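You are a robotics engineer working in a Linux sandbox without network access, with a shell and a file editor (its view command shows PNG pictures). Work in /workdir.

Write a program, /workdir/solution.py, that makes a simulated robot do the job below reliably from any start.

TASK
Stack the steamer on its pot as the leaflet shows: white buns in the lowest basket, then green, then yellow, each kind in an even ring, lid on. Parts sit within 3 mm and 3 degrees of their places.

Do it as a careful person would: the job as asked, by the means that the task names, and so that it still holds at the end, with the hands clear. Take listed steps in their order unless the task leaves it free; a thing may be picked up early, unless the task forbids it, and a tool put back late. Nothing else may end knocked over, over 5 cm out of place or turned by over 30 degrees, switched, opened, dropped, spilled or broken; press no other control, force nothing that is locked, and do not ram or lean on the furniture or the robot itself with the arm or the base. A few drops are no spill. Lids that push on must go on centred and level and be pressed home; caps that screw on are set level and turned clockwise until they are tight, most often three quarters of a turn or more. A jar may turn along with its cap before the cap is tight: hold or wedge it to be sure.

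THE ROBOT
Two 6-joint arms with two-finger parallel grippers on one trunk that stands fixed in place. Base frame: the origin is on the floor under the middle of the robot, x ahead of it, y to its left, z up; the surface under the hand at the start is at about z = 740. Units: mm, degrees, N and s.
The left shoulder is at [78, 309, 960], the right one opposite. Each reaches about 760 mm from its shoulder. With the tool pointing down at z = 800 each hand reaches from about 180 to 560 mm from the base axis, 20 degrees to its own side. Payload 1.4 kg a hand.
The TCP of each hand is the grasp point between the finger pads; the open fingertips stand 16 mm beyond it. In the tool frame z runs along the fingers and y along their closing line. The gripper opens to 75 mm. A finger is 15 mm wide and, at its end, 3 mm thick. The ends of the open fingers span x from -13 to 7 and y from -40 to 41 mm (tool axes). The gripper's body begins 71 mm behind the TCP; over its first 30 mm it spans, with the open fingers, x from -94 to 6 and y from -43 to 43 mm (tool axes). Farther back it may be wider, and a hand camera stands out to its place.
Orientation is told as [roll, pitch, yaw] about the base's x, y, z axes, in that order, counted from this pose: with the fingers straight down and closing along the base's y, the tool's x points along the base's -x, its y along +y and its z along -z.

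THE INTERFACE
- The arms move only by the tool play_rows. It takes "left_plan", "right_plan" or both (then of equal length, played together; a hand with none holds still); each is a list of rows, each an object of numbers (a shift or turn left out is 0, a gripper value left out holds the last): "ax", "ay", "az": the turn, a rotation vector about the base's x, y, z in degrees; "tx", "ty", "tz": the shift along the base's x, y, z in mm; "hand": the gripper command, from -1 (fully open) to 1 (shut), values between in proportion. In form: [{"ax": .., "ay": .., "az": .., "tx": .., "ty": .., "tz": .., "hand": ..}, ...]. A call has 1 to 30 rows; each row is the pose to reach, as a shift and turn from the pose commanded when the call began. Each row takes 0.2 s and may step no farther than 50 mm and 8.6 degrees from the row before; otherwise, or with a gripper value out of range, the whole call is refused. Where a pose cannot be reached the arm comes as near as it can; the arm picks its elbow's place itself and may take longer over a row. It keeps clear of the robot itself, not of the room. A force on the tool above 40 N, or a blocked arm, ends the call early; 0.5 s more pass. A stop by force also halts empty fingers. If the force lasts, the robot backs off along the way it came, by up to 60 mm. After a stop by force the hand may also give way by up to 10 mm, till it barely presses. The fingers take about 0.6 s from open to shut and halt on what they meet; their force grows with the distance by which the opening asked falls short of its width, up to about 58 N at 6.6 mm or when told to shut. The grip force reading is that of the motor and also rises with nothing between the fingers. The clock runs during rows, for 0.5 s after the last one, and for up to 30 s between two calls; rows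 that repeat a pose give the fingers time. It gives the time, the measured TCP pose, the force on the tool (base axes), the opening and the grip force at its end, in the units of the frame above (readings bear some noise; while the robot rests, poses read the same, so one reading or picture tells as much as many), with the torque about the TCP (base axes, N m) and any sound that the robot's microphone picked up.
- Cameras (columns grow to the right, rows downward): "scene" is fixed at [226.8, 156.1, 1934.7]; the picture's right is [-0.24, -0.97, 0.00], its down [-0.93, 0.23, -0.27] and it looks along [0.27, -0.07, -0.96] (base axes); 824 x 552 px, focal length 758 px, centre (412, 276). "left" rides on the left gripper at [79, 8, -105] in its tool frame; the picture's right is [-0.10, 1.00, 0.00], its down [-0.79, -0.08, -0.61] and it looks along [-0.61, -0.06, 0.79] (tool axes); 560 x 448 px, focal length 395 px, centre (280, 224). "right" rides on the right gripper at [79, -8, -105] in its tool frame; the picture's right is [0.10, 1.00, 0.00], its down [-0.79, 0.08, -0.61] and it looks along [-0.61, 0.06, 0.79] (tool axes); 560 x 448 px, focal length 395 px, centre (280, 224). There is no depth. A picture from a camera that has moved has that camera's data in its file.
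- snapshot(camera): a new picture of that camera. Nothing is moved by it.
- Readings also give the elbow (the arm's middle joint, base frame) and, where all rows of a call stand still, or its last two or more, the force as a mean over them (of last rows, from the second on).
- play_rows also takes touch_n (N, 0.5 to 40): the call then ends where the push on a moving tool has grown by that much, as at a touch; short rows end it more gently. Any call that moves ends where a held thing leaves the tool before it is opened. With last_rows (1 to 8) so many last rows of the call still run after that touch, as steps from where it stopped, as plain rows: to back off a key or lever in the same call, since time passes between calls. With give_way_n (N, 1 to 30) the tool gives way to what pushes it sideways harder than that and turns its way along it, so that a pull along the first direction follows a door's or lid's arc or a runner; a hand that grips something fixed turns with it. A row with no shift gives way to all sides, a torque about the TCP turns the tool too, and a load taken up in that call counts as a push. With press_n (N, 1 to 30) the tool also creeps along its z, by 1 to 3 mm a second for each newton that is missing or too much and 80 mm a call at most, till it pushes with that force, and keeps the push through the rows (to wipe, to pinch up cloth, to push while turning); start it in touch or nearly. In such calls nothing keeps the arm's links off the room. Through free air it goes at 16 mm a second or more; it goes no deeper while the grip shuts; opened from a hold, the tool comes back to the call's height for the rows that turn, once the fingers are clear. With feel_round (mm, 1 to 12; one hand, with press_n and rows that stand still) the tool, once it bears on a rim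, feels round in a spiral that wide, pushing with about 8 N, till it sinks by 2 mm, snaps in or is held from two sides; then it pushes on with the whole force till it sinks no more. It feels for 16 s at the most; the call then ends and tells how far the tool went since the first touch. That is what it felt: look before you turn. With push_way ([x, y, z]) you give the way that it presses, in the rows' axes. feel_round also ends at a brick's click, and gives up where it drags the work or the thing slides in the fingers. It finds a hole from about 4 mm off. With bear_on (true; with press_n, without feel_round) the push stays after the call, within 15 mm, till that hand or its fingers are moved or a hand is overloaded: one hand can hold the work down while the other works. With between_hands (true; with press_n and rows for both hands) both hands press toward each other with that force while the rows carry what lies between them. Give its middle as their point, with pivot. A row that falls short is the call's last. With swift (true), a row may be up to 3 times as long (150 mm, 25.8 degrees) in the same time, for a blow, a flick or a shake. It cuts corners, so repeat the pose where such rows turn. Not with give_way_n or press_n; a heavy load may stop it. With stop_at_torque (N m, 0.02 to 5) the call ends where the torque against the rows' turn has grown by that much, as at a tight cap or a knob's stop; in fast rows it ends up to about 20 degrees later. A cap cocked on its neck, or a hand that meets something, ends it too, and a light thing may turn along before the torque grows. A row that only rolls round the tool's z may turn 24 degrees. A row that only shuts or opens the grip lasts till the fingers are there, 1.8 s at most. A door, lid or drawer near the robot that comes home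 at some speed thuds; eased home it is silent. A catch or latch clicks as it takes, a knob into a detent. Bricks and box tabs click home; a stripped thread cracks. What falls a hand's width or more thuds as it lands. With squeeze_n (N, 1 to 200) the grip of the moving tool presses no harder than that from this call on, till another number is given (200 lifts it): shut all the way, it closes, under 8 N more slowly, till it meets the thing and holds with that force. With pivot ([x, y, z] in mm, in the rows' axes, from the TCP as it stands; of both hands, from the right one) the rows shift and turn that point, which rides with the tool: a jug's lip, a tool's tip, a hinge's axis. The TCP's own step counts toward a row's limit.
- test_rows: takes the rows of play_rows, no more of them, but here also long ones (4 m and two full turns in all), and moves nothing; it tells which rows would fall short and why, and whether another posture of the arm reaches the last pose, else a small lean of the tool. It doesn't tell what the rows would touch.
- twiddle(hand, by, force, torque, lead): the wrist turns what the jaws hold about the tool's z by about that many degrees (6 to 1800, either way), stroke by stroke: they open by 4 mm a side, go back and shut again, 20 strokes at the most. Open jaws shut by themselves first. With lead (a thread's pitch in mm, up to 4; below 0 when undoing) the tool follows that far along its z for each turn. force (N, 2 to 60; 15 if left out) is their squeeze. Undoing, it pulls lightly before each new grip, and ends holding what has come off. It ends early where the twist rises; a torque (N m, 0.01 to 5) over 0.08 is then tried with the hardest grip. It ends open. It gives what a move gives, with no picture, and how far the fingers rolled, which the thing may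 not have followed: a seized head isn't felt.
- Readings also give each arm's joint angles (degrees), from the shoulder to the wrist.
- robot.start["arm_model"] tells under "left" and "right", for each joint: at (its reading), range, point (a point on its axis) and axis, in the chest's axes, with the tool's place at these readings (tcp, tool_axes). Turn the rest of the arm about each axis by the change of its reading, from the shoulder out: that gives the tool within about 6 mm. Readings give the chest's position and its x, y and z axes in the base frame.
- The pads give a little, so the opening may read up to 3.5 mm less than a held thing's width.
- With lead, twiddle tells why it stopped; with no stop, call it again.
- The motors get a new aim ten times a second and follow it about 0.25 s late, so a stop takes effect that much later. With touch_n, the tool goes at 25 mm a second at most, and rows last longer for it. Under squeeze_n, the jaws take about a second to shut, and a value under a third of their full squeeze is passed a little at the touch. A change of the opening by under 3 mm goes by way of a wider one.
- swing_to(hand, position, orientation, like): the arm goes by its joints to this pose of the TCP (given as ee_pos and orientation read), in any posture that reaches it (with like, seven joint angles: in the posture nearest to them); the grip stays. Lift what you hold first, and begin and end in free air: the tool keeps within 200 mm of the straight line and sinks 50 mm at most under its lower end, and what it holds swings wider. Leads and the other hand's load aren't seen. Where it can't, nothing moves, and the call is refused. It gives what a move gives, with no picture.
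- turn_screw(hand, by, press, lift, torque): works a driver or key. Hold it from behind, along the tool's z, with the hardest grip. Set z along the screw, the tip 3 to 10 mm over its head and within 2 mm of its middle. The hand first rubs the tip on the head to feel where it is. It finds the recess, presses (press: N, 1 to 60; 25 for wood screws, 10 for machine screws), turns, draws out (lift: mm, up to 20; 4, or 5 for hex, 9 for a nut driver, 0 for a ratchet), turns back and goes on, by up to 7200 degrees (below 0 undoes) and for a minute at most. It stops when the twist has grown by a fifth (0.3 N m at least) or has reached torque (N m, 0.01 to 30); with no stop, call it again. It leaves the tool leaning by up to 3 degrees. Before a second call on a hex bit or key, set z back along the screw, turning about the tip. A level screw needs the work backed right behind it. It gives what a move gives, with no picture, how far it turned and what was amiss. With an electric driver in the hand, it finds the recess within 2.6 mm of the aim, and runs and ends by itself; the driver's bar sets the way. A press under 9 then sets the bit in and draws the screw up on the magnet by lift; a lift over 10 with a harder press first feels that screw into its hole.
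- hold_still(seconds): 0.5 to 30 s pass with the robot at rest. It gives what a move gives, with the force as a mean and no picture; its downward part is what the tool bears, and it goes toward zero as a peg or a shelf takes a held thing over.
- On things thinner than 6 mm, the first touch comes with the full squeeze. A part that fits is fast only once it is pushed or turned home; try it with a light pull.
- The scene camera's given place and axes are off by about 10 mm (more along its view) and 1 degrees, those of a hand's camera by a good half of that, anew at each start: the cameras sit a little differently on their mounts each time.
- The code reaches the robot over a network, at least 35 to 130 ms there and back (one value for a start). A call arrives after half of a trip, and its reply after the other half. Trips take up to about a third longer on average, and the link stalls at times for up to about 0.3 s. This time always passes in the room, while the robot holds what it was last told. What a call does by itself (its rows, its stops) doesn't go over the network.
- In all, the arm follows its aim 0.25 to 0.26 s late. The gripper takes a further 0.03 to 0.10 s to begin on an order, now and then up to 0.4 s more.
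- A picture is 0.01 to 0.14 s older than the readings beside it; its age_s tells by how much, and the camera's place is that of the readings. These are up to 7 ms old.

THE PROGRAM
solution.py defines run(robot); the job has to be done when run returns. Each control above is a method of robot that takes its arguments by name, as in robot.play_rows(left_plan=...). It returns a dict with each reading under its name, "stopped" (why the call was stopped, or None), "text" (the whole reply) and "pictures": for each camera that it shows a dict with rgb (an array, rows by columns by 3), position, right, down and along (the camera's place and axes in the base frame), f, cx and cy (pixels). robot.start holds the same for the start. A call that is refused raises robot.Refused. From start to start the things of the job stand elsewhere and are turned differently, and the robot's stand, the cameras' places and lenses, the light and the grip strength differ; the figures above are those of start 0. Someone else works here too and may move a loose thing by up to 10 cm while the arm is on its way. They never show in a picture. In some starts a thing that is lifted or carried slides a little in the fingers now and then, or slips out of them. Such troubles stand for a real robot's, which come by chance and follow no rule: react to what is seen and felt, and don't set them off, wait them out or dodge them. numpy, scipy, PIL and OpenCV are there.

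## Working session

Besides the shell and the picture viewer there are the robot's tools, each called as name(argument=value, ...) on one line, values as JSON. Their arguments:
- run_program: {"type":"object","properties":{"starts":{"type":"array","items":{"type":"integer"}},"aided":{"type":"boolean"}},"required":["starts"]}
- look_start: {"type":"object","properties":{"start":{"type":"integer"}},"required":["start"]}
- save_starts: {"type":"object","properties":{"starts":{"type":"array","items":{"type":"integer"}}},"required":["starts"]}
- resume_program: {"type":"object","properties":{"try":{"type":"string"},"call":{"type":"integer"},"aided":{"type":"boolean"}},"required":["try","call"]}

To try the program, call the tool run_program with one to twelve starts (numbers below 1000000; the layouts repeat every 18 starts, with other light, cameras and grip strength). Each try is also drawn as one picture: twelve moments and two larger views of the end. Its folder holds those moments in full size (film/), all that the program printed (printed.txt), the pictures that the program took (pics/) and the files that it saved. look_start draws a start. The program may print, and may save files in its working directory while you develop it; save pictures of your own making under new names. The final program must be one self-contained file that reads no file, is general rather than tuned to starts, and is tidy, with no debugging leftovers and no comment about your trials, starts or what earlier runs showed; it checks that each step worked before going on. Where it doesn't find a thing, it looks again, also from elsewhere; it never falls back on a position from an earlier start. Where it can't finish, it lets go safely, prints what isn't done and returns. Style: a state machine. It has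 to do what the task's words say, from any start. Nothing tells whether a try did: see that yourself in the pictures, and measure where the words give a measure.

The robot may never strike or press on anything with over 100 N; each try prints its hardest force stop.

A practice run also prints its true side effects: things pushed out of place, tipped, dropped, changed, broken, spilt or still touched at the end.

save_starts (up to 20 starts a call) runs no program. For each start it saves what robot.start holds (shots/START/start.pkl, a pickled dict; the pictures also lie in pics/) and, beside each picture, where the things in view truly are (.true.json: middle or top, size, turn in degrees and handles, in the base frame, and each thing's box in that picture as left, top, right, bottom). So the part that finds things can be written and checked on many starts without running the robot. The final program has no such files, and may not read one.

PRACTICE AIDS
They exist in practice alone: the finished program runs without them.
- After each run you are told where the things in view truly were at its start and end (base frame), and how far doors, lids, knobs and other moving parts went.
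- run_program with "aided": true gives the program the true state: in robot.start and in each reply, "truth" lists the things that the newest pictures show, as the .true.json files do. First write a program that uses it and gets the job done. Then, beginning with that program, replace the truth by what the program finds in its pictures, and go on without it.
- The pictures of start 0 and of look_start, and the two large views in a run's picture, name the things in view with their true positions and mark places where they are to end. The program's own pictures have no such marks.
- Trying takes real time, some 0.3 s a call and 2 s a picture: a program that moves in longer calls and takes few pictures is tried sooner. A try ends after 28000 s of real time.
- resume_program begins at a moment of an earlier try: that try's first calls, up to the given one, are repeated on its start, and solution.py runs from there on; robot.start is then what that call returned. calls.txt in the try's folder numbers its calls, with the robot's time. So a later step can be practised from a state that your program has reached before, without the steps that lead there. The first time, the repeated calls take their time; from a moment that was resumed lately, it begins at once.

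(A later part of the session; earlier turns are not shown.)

```bash
cd /workdir; cat dev/src/e_hand.py dev/src/f_world.py
```

```text
# ---------------------------------------------------------------- the hands

class Trouble(Exception):
    """A step did not go as planned."""


def finger_points(width):
    """Points on the outside of both fingers, in the tool's frame."""
    z = np.array([16, 11, 5, -2, -9, -15, -21, -27, -33, -39, -46, -58.0])
    near = np.interp(-z, [-16, 11, 46, 58], [2.6, 7.5, 21.5, 24])
    far = np.interp(-z, [-16, 29, 35, 45], [-8, -45, -55, -81])
    rows = [np.c_[6 + share * (far - 6), width / 2 + near + share * (1.2 - 0.45 * near), z]
            for share in (0, 0.33, 0.66, 1)]
    half = np.vstack(rows + [np.c_[far, np.full(len(z), width / 2), z][:8]])
    return np.vstack([half, half * [1, -1, 1]])


def rim_points(radius, height, count=24):
    return radius * heading(np.arange(count) * 360.0 / count) + height * UP


def silhouette(kind):
    """Points whose hull is a part, about its middle."""
    if kind in OUTLINES:
        return np.vstack([rim_points(radius, height - BUN_MIDDLE, 12) for radius, height in OUTLINES[kind][::2]])
    points = np.vstack([rim_points(BASKET_RIM[1], height) for height in (0, FOOT - MIDDLES[kind])]
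                       + [rim_points(BASKET_RIM[0], -MIDDLES[kind])])
    return np.vstack([points, rim_points(24, LID_HEIGHT - LID_EDGE, 8)]) if kind == "lid" else points


class Hold:
    """A part in a hand: its middle and its axes in the tool's frame."""

    def __init__(self, kind, middle, axes, width):
        self.kind, self.middle, self.axes, self.width = kind, middle, axes, width
        self.cov = axes @ np.diag([2.0, 2.0, 0.7]) ** 2 @ axes.T

    def points(self):
        return self.middle + silhouette(self.kind) @ self.axes.T

    def measure(self, view):
        """Updates the hold from a view posed in the tool's frame; returns whether the part showed."""
        return self._measure_bun(view) if self.kind in OUTLINES else self._measure_round(view)

    def _measure_bun(self, view):
        fit = fit_bun(view, self.kind, self.middle, self.axes[:, 2], 4.0)
        dbg('  hold', self.kind, self.middle.round(1), 'fit', fit.origin.round(1), round(fit.support, 2), round(fit.seen, 2))  #DBG
        if fit.support < 0.5 or fit.seen < 0.25:
            return False
        sight, change = fit.origin - view.position, fit.origin - self.middle
        noise = (np.linalg.inv(fit.information[:3, :3] + 1e-3 * np.eye(3)) + np.outer(sight, sight) * 0.01 ** 2
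                 + 0.04 * np.eye(3))
        if change @ np.linalg.solve(self.cov + noise, change) > 12:
            self.cov = self.cov + np.diag([25.0, 1.0, 25.0])
        gain = self.cov @ np.linalg.inv(self.cov + noise)
        self.middle, self.cov = self.middle + gain @ change, self.cov - gain @ self.cov + 0.1 * np.eye(3)
        return True

    def _measure_round(self, view):
        fit = fit_held(view, self.kind, self.middle, self.axes[:, 2])
        dbg('  hold', self.kind, self.middle.round(1), 'fit', fit.origin.round(1), 'tilt', np.degrees(fit.axis - self.axes[:, 2]).round(1), round(fit.support, 2), round(fit.seen, 2))  #DBG
        if fit.support < 0.55:
            return False
        level = tilt_to(fit.axis)
        yaw, before = YAW_FINDERS[self.kind](view, fit), bearing(self.axes[:, 0] @ level)
        dbg('  hold yaw', None if yaw is None else round(wrap(yaw - before, 180), 1))  #DBG
        self.middle = fit.origin
        self.axes = level @ about(2, before + (0 if yaw is None else wrap(yaw - before, 180)))
        return True


class Hand:
    """One arm with its gripper and its camera."""

    def __init__(self, robot, name, belief):
        start = robot.start
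        self.robot, self.name, self.hold, self.greys = robot, name, None, []
        self.kinematics = Kinematics(start["arm_model"][name], np.array(start["chest position"]))
        self._note(start)
        self.commanded = self.read
        self.model = ArmModel(self.kinematics, belief, self.angles)
        view = View(start["pictures"][name])
        self.given_mount = (view.position - self.read[0]) @ self.read[1], self.read[1].T @ view.axes
        self.mount, self.mount_support = self.given_mount, 0.0
        self.calibrate(start["pictures"][name])

    def _note(self, reply):
        orientation = Rotation.from_euler("xyz", reply[self.name + "_orientation"], degrees=True)
        self.read = np.array(reply[self.name + "_ee_pos"]), orientation.as_matrix() @ TOOL_DOWN
        self.width = reply[self.name + "_gripper_width"]

    @property
    def angles(self):
        return self.kinematics.angles(*self.read)[0]

    @property
    def pose(self):
        return self.model.tool(self.angles)

    def calibrate(self, picture):
        """Learns the table's grey and, from the fingers, how the camera sits."""
        view = View(picture)
        self.greys.append(view.grey)
        if self.mount_support < 0.9:
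            view.position, view.axes = self.given_mount
            position, axes, support = fit_mount(view, self.width)
            if support > max(self.mount_support, 0.5):
                self.mount, self.mount_support = (position, axes), support

    def view(self, calibrating=False):
        """A new picture, with the hand masked out."""
        picture = self.robot.snapshot(camera=self.name)["pictures"][self.name]
        if calibrating:
            self.calibrate(picture)
        view = View(picture, np.median(self.greys, axis=0))
        axes = view.axes @ self.given_mount[1].T
        self.read = view.position - axes @ self.given_mount[0], axes
        self.model.arrive(self.angles)
        view.position, view.axes = self.mount
        view.hide(*hand_hulls(self.width))
        self.aim(view)
        return view

    def camera(self, angles, errors=None):
        position, axes = self.model.tool(angles, errors)
        return position + axes @ self.mount[0], axes @ self.mount[1]

    def aim(self, view):
        view.position, view.axes = self.camera(self.angles)

    def take_hold(self, thing):
        """Notes how a thing lies in the fingers that have just shut on it."""
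        position, axes = self.pose
        middle = (thing.middle - position) @ axes
        middle[1] = np.sign(middle[1]) * (BASKET_RIM[1] - 3.2) if thing.kind == "basket" else 0.0
        self.hold = Hold(thing.kind, middle, axes.T @ tilt_to(thing.axis) @ about(2, thing.yaw), self.width)

    def holds(self):
        return self.width > (20 if self.hold.kind in OUTLINES else 1.5)

    def see_hold(self, view):
        """Measures the held part in a view and masks it out; returns whether it showed."""
        view.position, view.axes = self.mount
        shown = self.hold.measure(view)
        view.hide(self.hold.points())
        self.aim(view)
        return shown

    def body(self, angles, width, hold=None):
        """Balls that cover the hand, the forearm and a held part at these readings."""
        camera = self.mount[0] - 8 * self.mount[1][:, 2]
        balls = [(x, y, -86, 16) for x in (-9, -44, -79) for y in (-34, 0, 34)]
        balls += [(-44, 0, -125, 40), (-44, 0, -166, 48), (*camera, 13), (*camera - [28, 0, 0], 8)]
        points = np.vstack([finger_points(width)] + ([hold.points()] if hold else []))
        balls = np.vstack([np.pad(points, ((0, 0), (0, 1))), balls])
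        links, axes = self.model.links(angles)
        forearm = links[..., 2:3, :] + np.array([[0], [0.3], [0.6]]) * (links[..., 1:2, :] - links[..., 2:3, :])
        points = links[..., 4:, :] + balls[:, :3] @ np.swapaxes(axes, -1, -2)
        return np.concatenate([points, forearm], -2), np.r_[balls[:, 3], 50, 45, 45]

    def play(self, positions, axes, **options):
        """Plays poses as the arm reads them; returns False where the call was cut short."""
        for first in range(0, len(positions), 30):
            part = slice(first, first + 30)
            shifts = np.c_[positions[part] - self.commanded[0], rotvec_of(axes[part] @ self.commanded[1].T)]
            rows = [dict(zip(("tx", "ty", "tz", "ax", "ay", "az"), row)) for row in shifts.tolist()]
            reply = self.robot.play_rows(**{self.name + "_plan": rows}, **options)
            self._note(reply)
            self.commanded = positions[part][-1], axes[part][-1]
            if reply["stopped"] or "out of reach" in reply["text"] or self.lag() > 25:
                dbg('CUT', self.name, reply["stopped"], reply["text"][:300], self.lag())  #DBG
                self.commanded = self.read
                return False
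        return True

    def lag(self):
        return np.linalg.norm(self.commanded[0] - self.read[0])

    def follow(self, path):
        """Moves along a list of joint readings, gently at both ends."""
        points, axes = self.kinematics.chain(path)
        turns = np.linalg.norm(rotvec_of(axes[1:] @ np.swapaxes(axes[:-1], 1, 2)), axis=1)
        steps = np.maximum(np.linalg.norm(np.diff(points[:, -1], axis=0), axis=1) / 36, turns / 7.5)
        length = np.r_[0, np.cumsum(steps + 1e-6)]
        speeds = np.ones(int(length[-1]) + 3)
        speeds[[0, 1, -2, -1]] *= 0.4, 0.8, 0.7, 0.3
        marks = np.r_[np.cumsum(speeds) / speeds.sum(), 1] * length[-1]
        points, axes = self.kinematics.chain(np.stack([np.interp(marks, length, joint) for joint in path.T], -1))
        return self.play(points[:, -1], axes)

    def slide(self, position, axes, step=15.0, gain=1.0):
        """Moves the tool straight by what separates it from a true pose."""
        points, goal = self.kinematics.chain(self.model.solve(position, axes)[0])
        shift, twist = gain * (points[-1] - self.read[0]), gain * rotvec_of(goal @ self.read[1].T)
        count = int(max(np.linalg.norm(shift) / step, np.linalg.norm(twist) / 4)) + 1
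        shares = np.arange(1, count + 1)[:, None] / count
        played = self.play(self.commanded[0] + shares * shift, turn(shares * twist) @ self.commanded[1])
        dbg('  slide', np.round(shift, 1), np.round(twist, 1), 'err', np.round(self.pose[0] - position, 1), 'lag', np.round(self.commanded[0] - self.read[0], 1))  #DBG
        return played

    def settle(self, position, axes, across=0.6, up=1.0, tries=6, point=np.zeros(3)):
        """Corrects the arm's friction till a point of the tool is in place; returns what is left."""
        for attempt in range(tries):
            self.slide(position, axes, gain=0.75 if attempt else 1.0)
            now = self.pose
            error = now[0] + now[1] @ point - position - axes @ point
            if (np.hypot(*error[:2]) < across and abs(error[2]) < up) or self.lag() > 12:
                break
        return error

    def grip(self, width, **options):
        row = {"hand": float(np.clip(1 - width / 37.5, -1, 1))}
        self._note(self.robot.play_rows(**{self.name + "_plan": [row]}, **options))


# ---------------------------------------------------------------- the things on the table

class Thing:
    """A part whose middle (for the round parts, that of the top edge) and heading the belief tracks."""

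    def __init__(self, belief, kind, middle):
        self.belief, self.kind, self.axis, self.failed_grips = belief, kind, UP, []
        self.indices = belief.add(np.r_[middle, 0], [100, 100, 30, 500])

    @property
    def middle(self):
        return self.belief.mean[self.indices[:3]]

    @property
    def yaw(self):
        return self.belief.mean[self.indices[3]]

    @property
    def yaw_spread(self):
        return np.sqrt(self.belief.cov[self.indices[3], self.indices[3]])

    def apart(self, point):
        return np.linalg.norm((self.middle - point)[..., :2], axis=-1)

    def suppose(self, middle, yaw):
        """Takes in where a hand has just left it."""
        self.belief.correct(self.indices, lambda values: values - np.r_[middle, yaw], np.diag([4, 4, 3, 6.0]) ** 2)

    def stands_at(self, z, spread):
        """Takes in the height of the surface under it; returns whether that agrees with the pictures."""
        return self.belief.correct(self.indices[2:3], lambda values: values - z - MIDDLES[self.kind],
                                   np.eye(1) * spread ** 2, 12) < 12


class Sighting:
    """A fit in its camera's own frame, so that it stays true while the belief changes."""

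    def __init__(self, hand, view, kind, fit, yaw=None):
        self.hand, self.angles, self.kind = hand, hand.angles, kind
        self.place, self.axis = (fit.origin - view.position) @ view.axes, fit.axis @ view.axes
        self.heading = None if yaw is None else heading(yaw) @ view.axes
        size = 3 if kind in OUTLINES else 6
        frame = np.kron(np.eye(size // 3), view.axes)
        known = fit.information[:size, :size] + np.diag([1e-3, 1e-3, 1e-3, 1, 1, 1][:size])
        self.noise = frame.T @ np.linalg.inv(known) @ frame + np.diag(([0.04] * 3 + [3e-6] * 3)[:size])
        self.noise[:3, :3] += np.outer(self.place, self.place) * (0.008 if kind in OUTLINES else 0.002) ** 2

    @property
    def middle(self):
        position, axes = self.hand.camera(self.angles)
        return position + axes @ self.place

    @property
    def upward(self):
        return self.hand.camera(self.angles)[1] @ self.axis

    def correct(self, thing, gate=25.0):
        """Corrects the belief by this sighting of a thing, unless the two disagree."""
        level = len(self.noise) == 6 and thing.axis[2] == 1
        size = 6 if level else 3

        def misfit(values):
            position, axes = self.hand.camera(self.angles, values[:, :-4])
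            shift = np.einsum("ni,nij->nj", values[:, -4:-1] - position, axes) - self.place
            return np.c_[shift, np.cross(self.axis, axes[:, 2])] if level else shift

        def misturn(values):
            way = self.hand.camera(self.angles, values[:, :-4])[1] @ self.heading
            turned = np.degrees(np.arctan2(way[:, 1], way[:, 0])) - values[:, -1]
            return (wrap(turned[0], 180) + wrap(turned - turned[0], 180))[:, None]

        indices = np.r_[self.hand.model.indices, thing.indices]
        surprise = thing.belief.correct(indices, misfit, self.noise[:size, :size], gate)
        if surprise > gate:
            dbg('   surprise', thing.kind, np.round(thing.middle, 1), np.round(self.middle - thing.middle, 1), round(surprise), np.round(self.upward, 3))  #DBG
            return False
        if self.heading is not None and thing.belief.correct(indices, misturn, np.eye(1) * 0.3 ** 2, 20) > 20:
            dbg('   turned', thing.kind, thing.yaw, misturn(thing.belief.mean[indices][None]))  #DBG
            thing.belief.loosen(thing.indices[3:], 20.0)
            thing.belief.correct(indices, misturn, np.eye(1) * 0.3 ** 2)
        return True


def outside(beyond, above):
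    """Distance from a solid, given how far beside it and how far above it a point is."""
    return np.hypot(np.maximum(beyond, 0), np.maximum(above, 0)) + np.minimum(np.maximum(beyond, above), 0)


class World:
    """What is known of the table: trays, loose things, and the top part of the stack."""

    CELL = 4.0
    CELLS = np.stack(np.broadcast_arrays(np.arange(100, 900, CELL)[None], np.arange(-720, 860, CELL)[:, None],
                                         TABLE_Z + TRAY_HEIGHT / 2), -1)

    def __init__(self):
        self.belief = Belief()
        self.things, self.trays = [], []
        self.top, self.layers = None, 0
        self.table = np.zeros(self.CELLS.shape[:2])

    def of_kind(self, kind):
        return [thing for thing in self.things if thing.kind == kind and thing is not self.top]

    def add(self, kind, middle):
        self.things.append(Thing(self.belief, kind, middle))
        return self.things[-1]

    def in_stack(self, point):
        return self.top is not None and self.top.apart(point) < BASKET_RIM[0]

    def pile_on(self, thing):
        """Makes a part the top of the stack and forgets what it covers."""
        self.things = [other for other in self.things if other is thing or not self.in_stack(other.middle)]
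        self.top, self.layers = thing, self.layers + 1

    # -- surfaces

    def map_surfaces(self, views):
        """Finds the trays and the bare table in several views."""
        tray, table, weight = np.zeros((3,) + self.table.shape)
        for view in views:
            light, red, yellow = np.moveaxis(view.sample(view.colours, view.project(self.CELLS)), -1, 0)
            sure = view.sees(self.CELLS) * (np.linalg.norm(self.CELLS - view.position, axis=-1) / 400) ** -4
            tray += sure * ((red < -0.09) & (abs(yellow) < 0.2))
            table += sure * ((abs(red) < 0.07) & (abs(yellow) < 0.12) & (light > -0.7))
            weight += sure
        self.table = table / (weight + 0.02)
        votes = ((tray - table) / (weight + 0.02)).astype(np.float32)
        side, pivot = int(TRAY_SIDE / self.CELL), (votes.shape[1] / 2, votes.shape[0] / 2)
        self.trays = []
        while len(self.trays) < 2:
            options = []
            for yaw in np.arange(-45, 45, 1.0):
                back = cv2.getRotationMatrix2D(pivot, -yaw, 1.0)
                back[:, 2] -= back[:, :2] @ [100, 0]
                turned = cv2.warpAffine(votes, back, (votes.shape[1] + 200, votes.shape[0]),
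                                        flags=cv2.INTER_LINEAR | cv2.WARP_INVERSE_MAP)
                _, best, _, at = cv2.minMaxLoc(cv2.blur(turned, (side, side)))
                options.append((best, yaw, back @ np.r_[at, 1]))
            best, yaw, at = max(options, key=lambda option: option[0])
            if best < 0.08:
                break
            self.trays.append((self.CELLS[0, 0] + np.r_[at * self.CELL, 0], about(2, yaw)))
            votes[self.beyond_tray(self.CELLS, self.trays[-1]) < 15] = -1

    @staticmethod
    def beyond_tray(points, tray):
        return abs((points - tray[0]) @ tray[1][:, :2]).max(-1) - TRAY_SIDE / 2

    def surface(self, point):
        """The height of what a thing stands on at a place, and how sure that is."""
        if self.in_stack(point):
            return self.top.middle[2] - BASKET_DEPTH, 1.0
        beyond = min((self.beyond_tray(point, tray) for tray in self.trays), default=0.0)
        if abs(beyond) < 8:
            return TABLE_Z + TRAY_FLOOR / 2, 2.5
        return TABLE_Z + TRAY_FLOOR * (beyond < 0), 0.5

    def bare(self, point, radius):
        """Whether a part of some radius can stand at a place on the table or on a tray."""
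        beyond = min((self.beyond_tray(point, tray) for tray in self.trays), default=np.inf)
        near = np.linalg.norm((self.CELLS - point)[..., :2], axis=-1) < radius + 23
        return beyond < -radius - 22 or (beyond > radius + 15 and self.table[near].mean() > 0.7)

    def solids(self, without):
        """Upright rings and discs as (centre, inner radius, outer radius, top, rounding)."""
        for thing in self.things:
            middle = thing.middle
            if thing is without:
                continue
            if thing.kind == "yellow" or (thing.kind in OUTLINES and thing.axis[2] < 1):
                yield middle, -99, 11, middle[2] + 11, 5
            elif thing.kind in OUTLINES:
                yield middle, -99, 0, middle[2] - 2.5, 16.8
            elif thing.kind == "basket":
                yield middle, *BASKET_RIM, middle[2], 0
            elif thing.kind == "lid":
                yield middle, -99, BASKET_RIM[1], middle[2] + 4, 0
                yield middle, -99, 24, middle[2] + LID_HEIGHT - LID_EDGE, 0
            if thing.kind == "pot" or thing is self.top:
                yield middle, *POT_RIM, TABLE_Z + POT_HEIGHT, 0
                for side in (-12, 12, 168, 192):
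                    yield middle + 92 * heading(thing.yaw + side), -99, 18, TABLE_Z + POT_HEIGHT - POT_HANDLE_DROP, 5

    def clearance(self, points, radii, without=None):
        """The least distance of each set of balls from the things; flat surfaces count as twice as far."""
        trunk = outside(points[..., 0] - TRUNK_FRONT, abs(points[..., 1]) - TRUNK_SIDE) - radii
        gaps = np.minimum(trunk, 2 * (points[..., 2] - TABLE_Z - radii))
        low, high = (bound(points.reshape(-1, 3), axis=0) for bound in (np.min, np.max))
        for tray in self.trays:
            beyond = self.beyond_tray(points, tray)
            floor = 2 * (outside(beyond, points[..., 2] - TABLE_Z - TRAY_FLOOR) - radii)
            rim = outside(abs(beyond + 4) - 5, points[..., 2] - TABLE_Z - TRAY_HEIGHT) - radii
            gaps = np.minimum(gaps, np.minimum(floor, rim))
        for centre, inner, outer, top, rounding in self.solids(without):
            if np.all(abs(np.clip(centre, low, high) - centre)[:2] < outer + 60) and low[2] < top + 80:
                radius = np.hypot(points[..., 0] - centre[0], points[..., 1] - centre[1])
                beyond = np.maximum(inner - radius, radius - outer)
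                gaps = np.minimum(gaps, outside(beyond, points[..., 2] - top) - rounding - radii)
        return gaps.min(-1)

    # -- seeing

    def see(self, hand, view, wide=False):
        """Updates the belief from a view; returns the things that it shows."""
        sightings = []
        for thing in self.things:
            if thing.kind in RIMS and view.sees(thing.middle + rim_points(BASKET_RIM[1], 0)).mean() > 0.3:
                sightings += self._sight_known(hand, view, thing)
        if wide:
            sightings += self._sight_others(hand, view, sightings)
        seen = self._take_in(sightings, 105.0)
        hand.aim(view)

        def in_the_open(point):
            return (140 < point[0] < 850 and np.linalg.norm(point - view.position) < 650
                    and all(thing.apart(point) > 70 for thing in self.things if thing.kind in RIMS))

        seen += self._take_in([Sighting(hand, view, kind, fit) for kind in OUTLINES
                               for fit in find_buns(view, kind, TABLE_Z + TRAY_FLOOR / 2, in_the_open)], 28.0)
        hand.aim(view)
        return seen

    def see_inside(self, hand, view, kind):
        """Updates the buns of a kind in the top basket; returns those that the view shows."""
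        view.keep(self.top.middle + rim_points(BASKET_RIM[0] + 1, 0, 48))
        fits = find_buns(view, kind, self.top.middle[2] - BASKET_DEPTH, self.in_stack, 0.1, 0.4)
        return self._take_in([Sighting(hand, view, kind, fit) for fit in fits], 22.0)

    def glimpse_top(self, hand, view):
        """Whether the short arc of the stack's rim that a held part leaves in view is where it should be."""
        top = self.top
        fit = fit_rim_edges(view, RIMS[top.kind], Fit(top.middle, UP), (5, 4, 2.5, 2), 1.5, 0.1)
        dbg('  glimpse', (fit.origin - top.middle).round(1), round(fit.support, 2), round(fit.seen, 2))  #DBG
        return fit.seen < 0.04 or (fit.support > 0.55 and Sighting(hand, view, top.kind, fit).correct(top))

    @staticmethod
    def _rim(view, kind, middle, axis, least_seen):
        fit = fit_rim(view, RIMS[kind], middle, axis, 14.0)
        if fit.seen < least_seen or fit.support < 0.74:
            return None
        rim = circle(view, fit, np.mean(RIMS[kind]))[0]
        yellow = np.median(view.sample(view.colours, view.project(rim))[view.sees(rim), 2])
        return fit if (yellow < 0.11) == (kind == "pot") else None

    def _sight_known(self, hand, view, thing):
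        fit = self._rim(view, thing.kind, thing.middle, thing.axis, 0.28)
        if fit is None or abs(fit.origin[2] - thing.middle[2]) > 20:
            return []
        return [Sighting(hand, view, thing.kind, fit, YAW_FINDERS[thing.kind](view, fit))]

    def _sight_others(self, hand, view, known):
        """Searches the whole view for the stack's top, for baskets and for the lid."""
        top = (self.top.kind, self.top.middle[2]) if self.top else ("pot", TABLE_Z + POT_HEIGHT)
        found = []
        for kind, z in [top] + [(kind, TABLE_Z + TRAY_FLOOR / 2 + MIDDLES[kind]) for kind in ("basket", "lid")]:
            for spot in rim_spots(view, RIMS[kind], z, view.on_plane(np.array([280, 150.0]), z), 280, 5):
                if any(np.linalg.norm((spot - other.middle)[:2]) < 100 for other in known + found):
                    continue
                fit = self._rim(view, kind, spot, UP, 0.5)
                if fit and abs(fit.origin[2] - z) < 35 and (kind == "lid") == (weave_yaw(view, fit) is not None):
                    found.append(Sighting(hand, view, kind, fit, YAW_FINDERS[kind](view, fit)))
        return found

    def _take_in(self, sightings, same_within):
        """Matches sightings with known things, the nearest first; the others are moved or new things."""
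        seen, doubtful = [], []

        def nearest(sighting):
            middle = sighting.middle
            return min(((np.linalg.norm((thing.middle - middle) * [1, 1, 2]), index)
                        for index, thing in enumerate(self.things)
                        if thing.kind == sighting.kind and thing not in seen), default=(np.inf, 0))

        while sightings:
            sighting = min(sightings, key=nearest)
            sightings.remove(sighting)
            distance, index = nearest(sighting)
            if distance < max(same_within, 60) and sighting.correct(self.things[index]):
                seen.append(self.things[index])
            else:
                doubtful.append(sighting)
        for sighting in doubtful:
            distance, index = nearest(sighting)
            known = distance < same_within
            thing = self.things[index] if known else self.add(sighting.kind, sighting.middle)
            if known:
                self.belief.loosen(thing.indices, [30, 30, 0 if thing is self.top else 5, distance])
            if self._place(thing, sighting) or known:
                seen.append(thing)
            else:
                self.things.remove(thing)
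        return seen

    def _place(self, thing, sighting):
        """Sets a new or moved thing by a sighting; returns whether such a thing can be there."""
        tilted = sighting.upward[2] < np.cos(np.radians(1.5)) and self.trays and thing.kind in ("basket", "lid")
        thing.axis = sighting.upward if tilted and thing is not self.top else UP
        if not sighting.correct(thing):
            return False
        if thing.kind == "pot":
            return thing.stands_at(TABLE_Z, 0.3)
        if thing.axis[2] < 1 or (thing.kind in RIMS and self.in_stack(thing.middle)):
            return True
        return thing.stands_at(*self.surface(thing.middle))
```

```bash
cd /workdir; cat dev/src/g_plan.py dev/src/z_dev.py
```

```text
# ---------------------------------------------------------------- planning

YAWS = np.arange(0, 360, 6.0)[:, None]
OPEN_TO_TAKE = {"white": 50.0, "green": 50.0, "yellow": 48.0, "basket": 22.0, "lid": 30.0}
OPEN_TO_LEAVE = {"white": 40.0, "green": 40.0, "yellow": 40.0, "basket": 22.0, "lid": 30.0}
SQUEEZE = {"white": 10, "green": 10, "yellow": 10, "basket": 40, "lid": 40}


def grips(kind, yaw):
    """Ways to hold an upright part, by tool heading and variant: TCP from its middle, tool axes, awkwardness."""
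    if kind == "lid":
        lean, roll = (grid.ravel() for grid in np.meshgrid(np.arange(-15, 31, 5.0), np.arange(-40, 41, 5.0)))
        axes = tool_axes(yaw + np.array([[90.0], [-90.0]]), lean, roll)
        return (LID_BAR - LID_EDGE) * UP - axes @ [-2.5, 0, 7], axes, 0.03 * abs(lean) + 0.03 * abs(roll)
    if kind == "basket":
        lean, side = (grid.ravel() for grid in np.meshgrid(np.arange(10, 36, 5.0), [1, -1]))
        axes = tool_axes(YAWS, lean)
        depth = 22.0
        pad_middle = depth * (np.tan(np.radians(39.5 - lean)) - np.tan(np.radians(lean))) / 2
        offsets = (np.mean(BASKET_RIM) * side[:, None] * axes[..., 1] - depth * UP - axes @ [-1, 0, 16]
                   - pad_middle[:, None] * heading(YAWS))
        return offsets, axes, 0.06 * abs(lean - 20)
    rolls = [0.0] if kind == "yellow" else [0.0, -7, 7]
    lean, roll = (grid.ravel() for grid in np.meshgrid(np.r_[-10:46:5, 48:59:2.5], rolls))
    axes = tool_axes(YAWS, lean, roll)
    offsets = (WAISTS[kind] - BUN_MIDDLE) * UP - axes @ [0, 0, 10.5]
    lowest = (axes[..., 2, :] @ finger_points(OPEN_TO_TAKE[kind]).T).min(-1) + offsets[..., 2] + BUN_MIDDLE
    offsets[..., 2] += np.maximum(2.8 - lowest, 0)
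    return offsets, axes, 0.02 * abs(lean - 10) + 0.15 * abs(roll)


def rate(world, hand, positions, axes, width, rise, without):
    """Merit and clearance of tool poses that are reached from straight above."""
    angles, ease = hand.model.solve(positions, axes)
    ease = np.minimum(ease, hand.model.solve(positions + rise * UP, axes)[1])
    clear = np.full(ease.shape, -99.0)
    reached = ease > 1
    if reached.any():
        clear[reached] = world.clearance(*hand.body(angles[reached], width), without)
    merit = -6 * np.exp(-clear / 2.5) - 3 * np.exp(-np.maximum(ease, 0) / 8) - 0.004 * abs(angles[..., 5])
    return merit, clear


def rise_at(world, kind, point):
    """How far above its place a part is brought before it is lowered."""
    if kind not in OUTLINES:
        return 26.0
    return BASKET_DEPTH + 10 if world.in_stack(point) else 40.0


def opening_at(world, kind, point):
    return OPEN_TO_LEAVE[kind] + 2 if kind in OUTLINES and world.in_stack(point) else OPEN_TO_TAKE[kind]


def plan_grip(world, hand, thing, middle, goal, goal_yaw, least):
    """The best grip on a thing at middle from which it can be set down at goal: (TCP from middle, axes) or None."""
    kind = thing.kind
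    offsets, axes, awkward = grips(kind, thing.yaw)
    tilt = tilt_to(thing.axis)
    taking, clear = rate(world, hand, middle + offsets @ tilt.T, tilt @ axes, opening_at(world, kind, middle),
                         rise_at(world, kind, middle), thing)
    taking[clear < least] = -np.inf
    for failed in thing.failed_grips:
        taking -= 5 * (np.einsum("...ij,ij", tilt @ axes, failed) > 2.7)
    if np.isinf(taking).all():
        return None
    leaving = []
    for spin in [0] if goal_yaw is None else goal_yaw - thing.yaw + np.array([0, 180]):
        spun = about(2, spin)
        merit, clear = rate(world, hand, goal + offsets @ spun.T + UP, spun @ axes, OPEN_TO_LEAVE[kind],
                            rise_at(world, kind, goal), thing)
        leaving.append(np.where(clear < least, -np.inf, merit))
    total = taking + (leaving[0].max(0) if goal_yaw is None else np.maximum(*leaving)) - awkward
    best = np.unravel_index(np.argmax(total), total.shape)
    return None if np.isinf(total[best]) else (tilt @ offsets[best], tilt @ axes[best])


def plan_set_down(world, hand, goal, goal_yaw):
    """The best heading at which to set the held part down at goal, or None."""
    hold = hand.hold
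    yaws = np.arange(0, 360, 3.0) if goal_yaw is None else goal_yaw + np.array([0, 180.0])
    axes = about(2, yaws) @ hold.axes.T
    merit, clear = rate(world, hand, goal + UP - axes @ hold.middle, axes, OPEN_TO_LEAVE[hold.kind],
                        rise_at(world, hold.kind, goal), None)
    merit -= 0.002 * np.linalg.norm(rotvec_of(axes @ hand.pose[1].T), axis=1)
    best = np.argmax(merit)
    dbg('  set-down yaw', yaws[best], 'clear', clear[best].round(1), 'tool', tool_text(axes[best]))  #DBG
    return yaws[best] if clear[best] > -2 else None


def viewpoint(world, hand, point, distance, slant=0.0):
    """Readings at which a point shows clear of the fingers, from about that distance and slant, or None."""
    yaw, lean, roll, away = (grid.ravel() for grid in np.meshgrid(
        np.arange(0, 360, 10.0), np.arange(-15, 41, 7.0), [0, -12, 12.0], distance * np.array([0.8, 1, 1.2])))
    axes = tool_axes(yaw, lean, roll)
    aside = -0.3 * np.sign(hand.hold.middle[1]) if hand.hold and hand.hold.kind == "basket" else 0.0
    sight = axes @ hand.mount[1] @ unit(np.array([aside, -0.29, 1]))
    angles, ease = hand.model.solve(point - away[:, None] * sight - axes @ hand.mount[0], axes)
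    merit = (-abs(np.degrees(np.arccos(-sight[:, 2])) - slant) / 10 - 4 * abs(away / distance - 1)
             - abs(angles - hand.angles).sum(1) / 150)
    order = np.flatnonzero(ease > 5)[np.argsort(-merit[ease > 5])][:300]
    if len(order):
        order = order[world.clearance(*hand.body(angles[order], 75.0, hand.hold)) > 20]
    return angles[order[0]] if len(order) else None


def column(hand, angles, top, pull):
    """Readings that raise the tool to a height, drawing it toward the shoulder where the reach runs out."""
    position, axes = hand.model.tool(angles)
    heights = np.linspace(position[2], top, int((top - position[2]) / 25) + 2)[1:]
    inward = unit((hand.kinematics.base - position) * [1, 1, 0])
    stops = position * [1, 1, 0] + heights[:, None, None] * UP + np.arange(0, 300, 8.0)[:, None] * inward
    options, ease = hand.model.solve(stops, axes)
    first = np.argmax(ease > 0.5, axis=1)
    raised = [angles, *options[np.arange(len(heights)), first]]
    drawn = min(first[-1] + pull // 8, ease.shape[1] - 1)
    return raised + [options[-1, drawn]] if (ease > 0.5).any(1).all() and ease[-1, drawn] > 0.5 else None


def route(world, hand, goal):
    """A path of readings up, across and down that keeps clear of the things."""
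    start = hand.angles
    lowest = max(hand.model.tool(angles)[0][2] for angles in (start, goal))
    best, best_score = None, -np.inf
    for rise, pull in [(rise, pull) for rise in (0, 25, 55, 90, 130, 180, 240) for pull in (0, 100)]:
        up, down = (column(hand, angles, lowest + rise, pull) for angles in (start, goal))
        if up is None or down is None:
            continue
        stops = np.array(up + down[::-1])
        path = np.vstack([np.linspace(a, b, int(abs(b - a).max() / 1.5) + 2)[:-1]
                          for a, b in zip(stops, stops[1:])] + [goal])
        clear = world.clearance(*hand.body(path, hand.width, hand.hold))
        gone = np.r_[0, np.cumsum(np.linalg.norm(np.diff(hand.model.tool(path)[0], axis=0), axis=1))]
        wanted = np.minimum(22, np.minimum(clear[0] + 0.25 * gone, clear[-1] + 0.25 * (gone[-1] - gone)) - 2)
        score = (clear - wanted).min()
        if score > best_score:
            best, best_score = path, score
        if score >= 0:
            break
    if best_score < 0: dbg('  route score', best_score)  #DBG
    return best if best_score > -14 else None


# ---- development only
import pickle as _pickle, time as _time
_LOG = open('debug.txt', 'w'); _CALLS = [0, 0.0, None]; _N = [0]
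_NM = {'white': 'pork bun', 'green': 'spinach bun', 'yellow': 'open dumpling', 'pot': 'steamer pot', 'basket': 'bamboo basket', 'lid': 'bamboo lid'}
def dbg(*a):
    print('[%d %.0f %.0f]' % (_CALLS[0], _CALLS[1], _time.process_time()), *a, file=_LOG, flush=True)
def tool_text(axes):
    z, y, x = Rotation.from_matrix(axes @ TOOL_DOWN).as_euler('ZYX', degrees=True)
    return '(%.0f %.0f %.0f)' % (z, -y, x)
class _Robot:
    def __init__(s, r): s.r = r; s.start = r.start; s.Refused = r.Refused; s.f = open('calls.pkl', 'wb'); _pickle.dump(('start', {}, _plain(r.start)), s.f)
    def __getattr__(s, n):
        def call(**k):
            o = getattr(s.r, n)(**k); _CALLS[0] += 1; _CALLS[1] = o.get('t', _CALLS[1]); _CALLS[2] = o.get('truth', _CALLS[2])
            if 't' in o: _CALLS[3:] = [o]
            _pickle.dump((n, k, _plain(o)), s.f); s.f.flush(); return o
        return call
def _plain(o):
    o = dict(o)
    if 'pictures' in o: o['pictures'] = {c: {k: v for k, v in p.items() if k != 'rgb'} for c, p in o['pictures'].items()}
    return o
def dbg_robot(r): return _Robot(r)
_VIEWS = open('views.pkl', 'wb')
def dbg_view(job, view):
    h = job.hand; _N[0] += 1
    _pickle.dump(dict(call=_CALLS[0], hand=h.name, f=view.f, position=view.position, axes=view.axes, grey=view.grey, width=h.width, angles=h.angles, pose=h.pose, mount=h.mount,
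        hold=h.hold and dict(h.hold.__dict__), things=[(t.kind, t.middle, t.yaw, t.axis, t is job.world.top) for t in job.world.things], truth=_CALLS[2]), _VIEWS); _VIEWS.flush()
    job._before = h.pose
def dbg_seen(job, view, seen):
    p, R = job.hand.pose
    dbg(' look', job.hand.name, p.round(0), tool_text(R), 'jump', (p - job._before[0]).round(1), rotvec_of(R @ job._before[1].T).round(1), ''.join(t.kind[0] for t in seen))
    if _CALLS[2]:
        E = []
        for t in seen:
            c = [np.r_[x['centre'][:2], x['foot_top_z'][0] + MIDDLES[t.kind], x['yaw']] for x in _CALLS[2] if x['name'] == _NM[t.kind]]
            if c:
                c = min(c, key=lambda c: np.linalg.norm(c[:3] - t.middle))
                if np.linalg.norm(c[:3] - t.middle) < 40 and job.world.in_stack(t.middle): E.append((t.kind[0], c.tolist(), (t.middle - c[:3]).round(1).tolist()) + ((round(float(wrap(t.yaw - c[3] - 90, 180)), 1),) if t.kind not in OUTLINES else ()))
        if E: dbg('   truth', *E)
def dbg_pose(job, tag, *more):
    h = job.hand; p, R = h.pose; o = _CALLS[3]
    dbg('  ' + tag, p.round(1), tool_text(R), 'w', h.width, o[h.name + '_gripper_force'], 'F', o[h.name + '_wrist_force'], 'lag', (h.commanded[0] - h.read[0]).round(1), *more, *([('held', (p + R @ h.hold.middle).round(1).tolist())] if h.hold else []))
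def dbg_world(job):
    for t in job.world.things: dbg('  thing', t.kind, t.middle.round(1), round(t.yaw, 1))
    dbg('  trays', [(c.round(0).tolist(), round(bearing(m[:, 0]))) for c, m in job.world.trays])
    for h in job.hands.values(): dbg('  errors', h.name, job.world.belief.mean[h.model.indices].round(1).tolist(), h.mount[0].round(1), h.mount_support)
    _pickle.dump(dict(mean=job.world.belief.mean, cov=job.world.belief.cov, things=[(t.kind, t.indices) for t in job.world.things], trays=job.world.trays, table=job.world.table, mounts={n: h.mount for n, h in job.hands.items()}), open('world.pkl', 'wb'))
def dbg_hook(job): pass
def dbg_after(job): pass
```

```bash
cd /workdir; cat dev/src/h_job.py
```

```text
# ---------------------------------------------------------------- the job

PARKING = {"left": (22.0, 280.0, 1000.0, 5.0), "right": (-22.0, 280.0, 1000.0, 5.0)}
SURVEY = ((-22, 210, 1000, -3), (-22, 370, 990, 22), (24, 300, 1000, 10), (24, 380, 990, 27), (36, 220, 1000, -3))
BUN_TOLERANCE, CENTRE_TOLERANCE, YAW_TOLERANCE = 1.7, 2.0, 1.3
MOST_SETBACKS = 8


class Goal:
    """Where a part is to go: a place that follows the stack, or a fixed one on the table."""

    def __init__(self, kind, offset, base=None, yaw=None):
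        self.kind, self.offset, self.base, self.turned = kind, np.array(offset, float), base, yaw

    @property
    def middle(self):
        return self.offset if self.base is None else self.base.middle + about(2, self.base.yaw) @ self.offset

    @property
    def yaw(self):
        return None if self.turned is None else self.base.yaw + self.turned


class Job:
    """The state machine. Each state is a method that returns the next one."""

    def __init__(self, robot):
        self.world = World()
        self.hands = {name: Hand(robot, name, self.world.belief) for name in HANDS}
        self.hand = self.hands["left"]
        self.thing = self.goal = self.grip = self.yaw = None
        self.setbacks = 0
        self.pot_in_top = np.zeros(3)

    def run(self):
        state = self.survey
        while state:
            dbg('STATE', state.__name__)  #DBG
            try:
                state = state()
            except Trouble as trouble:
                dbg('TROUBLE', trouble)  #DBG
                state = self.recover

    # -- moving and looking

    def use(self, name):
        """Makes a hand the working one, with the other out of its way."""
        if self.hand.name != name:
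            self.park()
            self.hand = self.hands[name]

    def posture(self, swing, radius, z, lean):
        position = self.hand.kinematics.base * [1, 1, 0] + radius * heading(swing) + z * UP
        return self.hand.kinematics.angles(position, tool_axes(swing, lean))[0]

    def park(self):
        self.travel(self.posture(*PARKING[self.hand.name]))

    def travel(self, angles):
        path = None if angles is None else route(self.world, self.hand, angles)
        if path is None:
            raise Trouble("no clear way for the arm")
        if not self.hand.follow(path):
            raise Trouble("the arm was stopped on its way")

    def travel_to(self, position, axes):
        self.travel(self.hand.model.solve(position, axes)[0])

    def view(self):
        """A picture of the working hand, in which what it holds is measured and masked."""
        view = self.hand.view()
        dbg_view(self, view)  #DBG
        if self.hand.hold:
            if not self.hand.holds():
                raise Trouble("the part slipped out")
            self.hand.see_hold(view)
        return view

    def look(self, wide=False, inside=False):
        """Takes a picture with the working hand; returns the things that it shows."""
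        hand, world, view = self.hand, self.world, self.view()
        seen = world.see(hand, view, wide)
        if inside and 0 < world.layers <= len(LAYERS) and world.top in seen:
            seen += world.see_inside(hand, view, LAYERS[world.layers - 1][0])
        dbg_seen(self, view, seen)  #DBG
        return seen

    def look_at(self, point, distance, slant, **options):
        self.travel(viewpoint(self.world, self.hand, point, distance, slant))
        return self.look(**options)

    def lower(self, position, axes, stages, **tolerances):
        """Comes down in stages, correcting the way at each, and settles."""
        for height in stages:
            self.hand.slide(position + height * UP, axes)
        return self.hand.settle(position, axes, **tolerances)

    def placing(self, shift, tilt=np.eye(3)):
        """The tool's pose at which the held part is at its goal, but for a shift and a tilt about its base."""
        hold, goal = self.hand.hold, self.goal
        yaw = self.yaw if goal.yaw is None else self.yaw + wrap(goal.yaw - self.yaw, 180)
        axes = tilt @ about(2, yaw) @ hold.axes.T
        return goal.middle + shift + MIDDLES[hold.kind] * (tilt @ UP - UP) - axes @ hold.middle, axes

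    # -- what is to be done next

    def slots(self):
        """The places of the top basket's buns, the nearest to the arm first."""
        top = self.world.top
        kind, count, radius = LAYERS[self.world.layers - 1]
        far = round(-(top.yaw + self.pot_in_top[2]) / 180) * 180 + self.pot_in_top[2]
        goals = [Goal(kind, radius * heading(far + 360 * k / count) + np.r_[self.pot_in_top[:2] / 2, 0]
                      + (BUN_MIDDLE - BASKET_DEPTH) * UP, top) for k in range(count)]
        return sorted(goals, key=lambda goal: np.linalg.norm(goal.middle - self.hands["left"].kinematics.base))

    def next_goal(self):
        """The first place that is not filled yet and the things that may fill it."""
        world = self.world
        if world.layers:
            slots = self.slots()
            buns = world.of_kind(slots[0].kind)
            astray = [bun for bun in buns if all(bun.apart(slot.middle) > BUN_TOLERANCE for slot in slots)]
            inside = [bun for bun in astray if world.in_stack(bun.middle)]
            empty = [slot for slot in slots if all(bun.apart(slot.middle) > BUN_TOLERANCE for bun in buns)]
            if inside and empty:
                return min(empty, key=lambda slot: inside[0].apart(slot.middle)), inside[:1]
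            if empty:
                return empty[0], astray
        kind = "basket" if world.layers < len(LAYERS) else "lid"
        offset = np.r_[np.clip(self.pot_in_top[:2], -0.5, 0.5), MIDDLES[kind] - FOOT]
        goal = Goal(kind, offset, world.top, self.pot_in_top[2])
        return goal, [thing for thing in world.of_kind(kind) if world.in_stack(thing.middle)] or world.of_kind(kind)

    def free_places(self, kind, near, without=None):
        """Places on the table or a tray with room for a part, the best for the left hand first."""
        world, radius = self.world, 17 if kind in OUTLINES else BASKET_RIM[1]
        spots = world.CELLS[::4, ::4].reshape(-1, 3)
        reach = np.linalg.norm((spots - self.hands["left"].kinematics.base)[:, :2], axis=1)
        room = np.min([other.apart(spots) - (17 if other.kind in OUTLINES else 110 if other is world.top else 72)
                       for other in world.things if other is not without], axis=0) - radius
        cost = abs(reach - 430) / 50 + np.linalg.norm(spots - near, axis=1) / 300 - np.minimum(room, 65) / 20
        places = []
        for spot in spots[room > 12][np.argsort(cost[room > 12])][:500]:
            if len(places) < 14 and all(np.hypot(*(spot - other)[:2]) > 30 for other in places):
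                if world.bare(spot, radius):
                    places.append(np.r_[spot[:2], world.surface(spot)[0] + MIDDLES[kind]])
        return places

    def relay(self, thing, goal, least):
        """A hand, a grip and a free place from where the left hand can take the thing on."""
        for place in self.free_places(thing.kind, thing.middle, thing):
            for hand in sorted(self.hands.values(), key=lambda hand: thing.apart(hand.kinematics.base)):
                grip = plan_grip(self.world, hand, thing, thing.middle, place, None, least)
                if grip and plan_grip(self.world, self.hands["left"], thing, place, goal.middle, goal.yaw, least):
                    return hand.name, grip, Goal(thing.kind, place)
        return None

    # -- states

    def survey(self):
        """Looks over the table with both hands."""
        world, views = self.world, []
        for name in reversed(HANDS):
            self.hand = self.hands[name]
            self.park()
        for name, side in zip(HANDS, (-1, 1)):
            self.use(name)
            for swing, *rest in SURVEY if name == "left" else SURVEY[::-1]:
                self.travel(self.posture(side * swing, *rest))
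                view = self.hand.view(calibrating=True)
                dbg_view(self, view)  #DBG
                seen = world.see(self.hand, view, wide=True)
                dbg_seen(self, view, seen)  #DBG
                views.append((self.hand, self.hand.angles, view))
        for hand, angles, view in views:
            view.position, view.axes = hand.camera(angles)
        world.map_surfaces([view for _, _, view in views])
        for thing in world.things:
            if thing.kind != "pot":
                thing.stands_at(*world.surface(thing.middle))
        dbg_world(self)  #DBG
        return self.measure_pot

    def measure_pot(self):
        """Takes the pot's place and the line of its handles from near by."""
        self.use("left")
        pot = self.world.of_kind("pot")[0]
        for slant in (28, 36, 20, 44):
            seen = self.look_at(pot.middle - 45 * heading(wrap(pot.yaw, 180)), 240, slant)
            if pot in seen and pot.yaw_spread < 100 and slant != 28:
                break
        self.world.top = pot
        dbg_hook(self)  #DBG
        return self.choose

    def choose(self):
        """Picks the next part, the hand and the grip."""
        world, left = self.world, self.hands["left"]
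        if world.top.kind == "lid":
            return self.finish
        goal, things = self.next_goal()
        things.sort(key=lambda thing: thing.apart(left.kinematics.base), reverse=goal.kind in OUTLINES)
        for least in (2.5, 1.0, -0.5):
            for thing in things:
                grip = plan_grip(world, left, thing, thing.middle, goal.middle, goal.yaw, least)
                if grip:
                    return self._chosen(thing, "left", grip, goal)
            for thing in things[::-1]:
                relay = None if world.in_stack(thing.middle) else self.relay(thing, goal, least)
                if relay:
                    return self._chosen(thing, *relay)
        return self.search

    def _chosen(self, thing, name, grip, goal):
        self.use(name)
        self.thing, self.grip, self.goal = thing, grip, goal
        dbg('CHOSEN', name, thing.kind, thing.middle.round(1), 'tool', tool_text(grip[1]), 'goal', goal.middle.round(1), goal.yaw)  #DBG
        return self.take

    def take(self):
        """Looks at the chosen part from just above it, grips it and lifts it."""
        hand, world, thing, (offset, axes) = self.hand, self.world, self.thing, self.grip
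        kind, planned, planned_yaw = thing.kind, thing.middle, thing.yaw
        rise = rise_at(world, kind, planned) + (0 if kind in OUTLINES else 20)
        thing.failed_grips.append(axes)
        hand.grip(opening_at(world, kind, planned))
        self.travel_to(planned + offset + rise * UP, axes)
        if thing not in self.look(inside=world.in_stack(planned)):
            return self.inspect
        if thing.apart(planned) > 6 or (kind in RIMS and abs(wrap(thing.yaw - planned_yaw, 180)) > 3):
            thing.failed_grips.clear()
            return self.choose
        self.lower(thing.middle + offset, axes, (rise / 2, 8), across=1.0)
        dbg_pose(self, 'before grip')  #DBG
        hand.grip(0, squeeze_n=SQUEEZE[kind])
        hand.take_hold(thing)
        dbg_pose(self, 'gripped')  #DBG
        world.things.remove(thing)
        position, axes = hand.pose
        hand.slide(position + rise_at(world, kind, planned) * UP, axes)
        if not hand.holds():
            raise Trouble("the part is not in the hand")
        if kind in RIMS:
            self.view()
        return self.sight_stack if kind == "basket" and self.goal.base else self.carry

    def inspect(self):
        """Looks from farther off for a part that was not where it should be."""
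        thing = self.thing
        self.hand.grip(75)
        if thing not in self.look_at(thing.middle, 260, 25, wide=thing.kind in RIMS,
                                     inside=self.world.in_stack(thing.middle)):
            self.world.things.remove(thing)
        self.setbacks += 1
        return self.choose if self.setbacks < MOST_SETBACKS else None

    def sight_stack(self):
        """Looks past the held basket at the top of the stack."""
        for distance, slant in ((270, 35), (380, 25)):
            if self.world.top in self.look_at(self.world.top.middle, distance, slant, wide=distance > 300):
                return self.carry
        raise Trouble("the stack is not in its place")

    def carry(self):
        """Brings the held part over its place and looks at both."""
        hand, world, goal = self.hand, self.world, self.goal
        self.yaw = plan_set_down(world, hand, goal.middle, goal.yaw)
        if self.yaw is None:
            raise Trouble("the part cannot be set down as it is held")
        self.travel_to(*self.placing(rise_at(world, goal.kind, goal.middle) * UP))
        if goal.kind in OUTLINES or not goal.base:
            self.look()
            return self.set_down
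        if not world.glimpse_top(hand, self.view()):
            dbg('GLIMPSE FAILED')  #DBG
        return self.seat

    def set_down(self):
        """Lowers the held part till it nearly stands."""
        rise = rise_at(self.world, self.goal.kind, self.goal.middle)
        error = self.lower(*self.placing(1.0 * UP), (rise / 2, 8), point=self.hand.hold.middle, across=0.6, up=0.9)
        dbg_pose(self, 'set down', error.round(1))  #DBG
        return self.release

    def seat(self):
        """Dips one side of a part's foot into the rim below, moves it home and levels it."""
        hand, hold = self.hand, self.hand.hold
        position, axes = self.placing(0)
        away = unit((self.goal.middle - (position if hold.kind == "basket" else hand.kinematics.base)) * [1, 1, 0])
        foot = hold.middle - MIDDLES[hold.kind] * hold.axes[:, 2]

        def dipped(tilt, forward, gap):
            lift = BASKET_RIM[1] * np.sin(np.radians(tilt)) + gap
            return self.placing(forward * away + lift * UP, turn(tilt * np.cross(UP, away)))

        for beyond in (0.7, 2.0, 3.3):
            hand.settle(*dipped(6, -3.5, FOOT + 2), point=foot, across=0.7, up=1.5, tries=4)
            dbg_pose(self, 'above seat')  #DBG
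            for stage in ((6, -3.5, 0), (6, beyond, 0), (3, beyond, 0), (0, beyond, -1.5)):
                hand.slide(*dipped(*stage))
            position, axes = self.placing(0)
            if hand.pose[0][2] - position[2] > 2.5:
                hand.slide(*dipped(0, beyond, -1.5))
            dbg_pose(self, 'pressed', (hand.pose[0] - position).round(1))  #DBG
            if hand.pose[0][2] - position[2] < 2.5:
                error = hand.settle(*self.placing(0.5 * UP), point=foot, up=1.5, tries=3)
                dbg_pose(self, 'seated', error.round(1))  #DBG
                break
            hand.slide(*dipped(0, beyond, FOOT + 6))
        return self.release

    def release(self):
        """Opens the fingers a little and draws them up."""
        hand, world, goal, hold = self.hand, self.world, self.goal, self.hand.hold
        position, axes = hand.pose
        hand.grip(OPEN_TO_LEAVE[goal.kind])
        dbg_pose(self, 'released')  #DBG
        hand.hold = None
        self.thing = world.add(goal.kind, position + axes @ hold.middle)
        self.thing.suppose(position + axes @ hold.middle, bearing(axes @ hold.axes[:, 0]))
        hand.slide(position + 12 * UP, axes, 6)
        hand.slide(position + (rise_at(world, goal.kind, goal.middle) + 8) * UP, axes)
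        if goal.base is None:
            return self.choose
        return self.check_buns if goal.kind in OUTLINES else self.check_seat

    def check_buns(self):
        """Looks into the top basket till every bun in it has shown."""
        world = self.world
        self.hand.grip(75)
        unseen = [bun for bun in world.of_kind(self.goal.kind) if world.in_stack(bun.middle)]
        for distance, slant in ((215, 20), (260, 8), (240, 28)):
            seen = self.look_at(world.top.middle - 10 * UP, distance, slant, inside=True)
            dbg('CHECK', self.goal.kind, [(t.middle - min((s.middle for s in self.slots()), key=t.apart)).round(1).tolist() for t in seen if t.kind == self.goal.kind and world.in_stack(t.middle)])  #DBG
            unseen = [bun for bun in unseen if bun not in seen]
            if not unseen:
                return self.choose
        dbg('UNSEEN', [b.middle.round(1) for b in unseen])  #DBG
        world.things = [thing for thing in world.things if thing not in unseen]
        self.setbacks += 1
        return self.choose if self.setbacks < MOST_SETBACKS else None

    def check_seat(self):
        """Looks whether the part just put on the stack lies level, centred and in line."""
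        world, thing, goal, below = self.world, self.thing, self.goal, self.world.top
        self.hand.grip(75)
        world.things.remove(below)
        seen = self.look_at(thing.middle - 10 * UP, 215, 20)
        world.things.append(below)
        turned = wrap(thing.yaw - goal.yaw, 180)
        pot = below.middle + about(2, below.yaw) @ np.r_[self.pot_in_top[:2], 0]
        dbg('CHECK', goal.kind, thing in seen, (thing.middle - goal.middle).round(1), 'from pot', (thing.middle - pot)[:2].round(1), round(turned, 1), thing.axis.round(3))  #DBG
        if (thing in seen and thing.axis[2] == 1 and abs(thing.middle[2] - goal.middle[2]) < 2
                and abs(turned) < YAW_TOLERANCE and thing.apart(pot) < CENTRE_TOLERANCE):
            self.pot_in_top = np.r_[((pot - thing.middle) @ about(2, thing.yaw))[:2], -turned]
            world.pile_on(thing)
        else:
            self.setbacks += 1
        return self.choose if self.setbacks < MOST_SETBACKS else None

    def search(self):
        return None

    def recover(self):
        self.hand.hold = None
        self.hand.grip(60)
        dbg_after(self)  #DBG
        return None

    def finish(self):
        self.park()
        print("The steamer is stacked and filled.")
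        return None


def run(robot):
    robot = dbg_robot(robot)  #DBG
    Job(robot).run()
```

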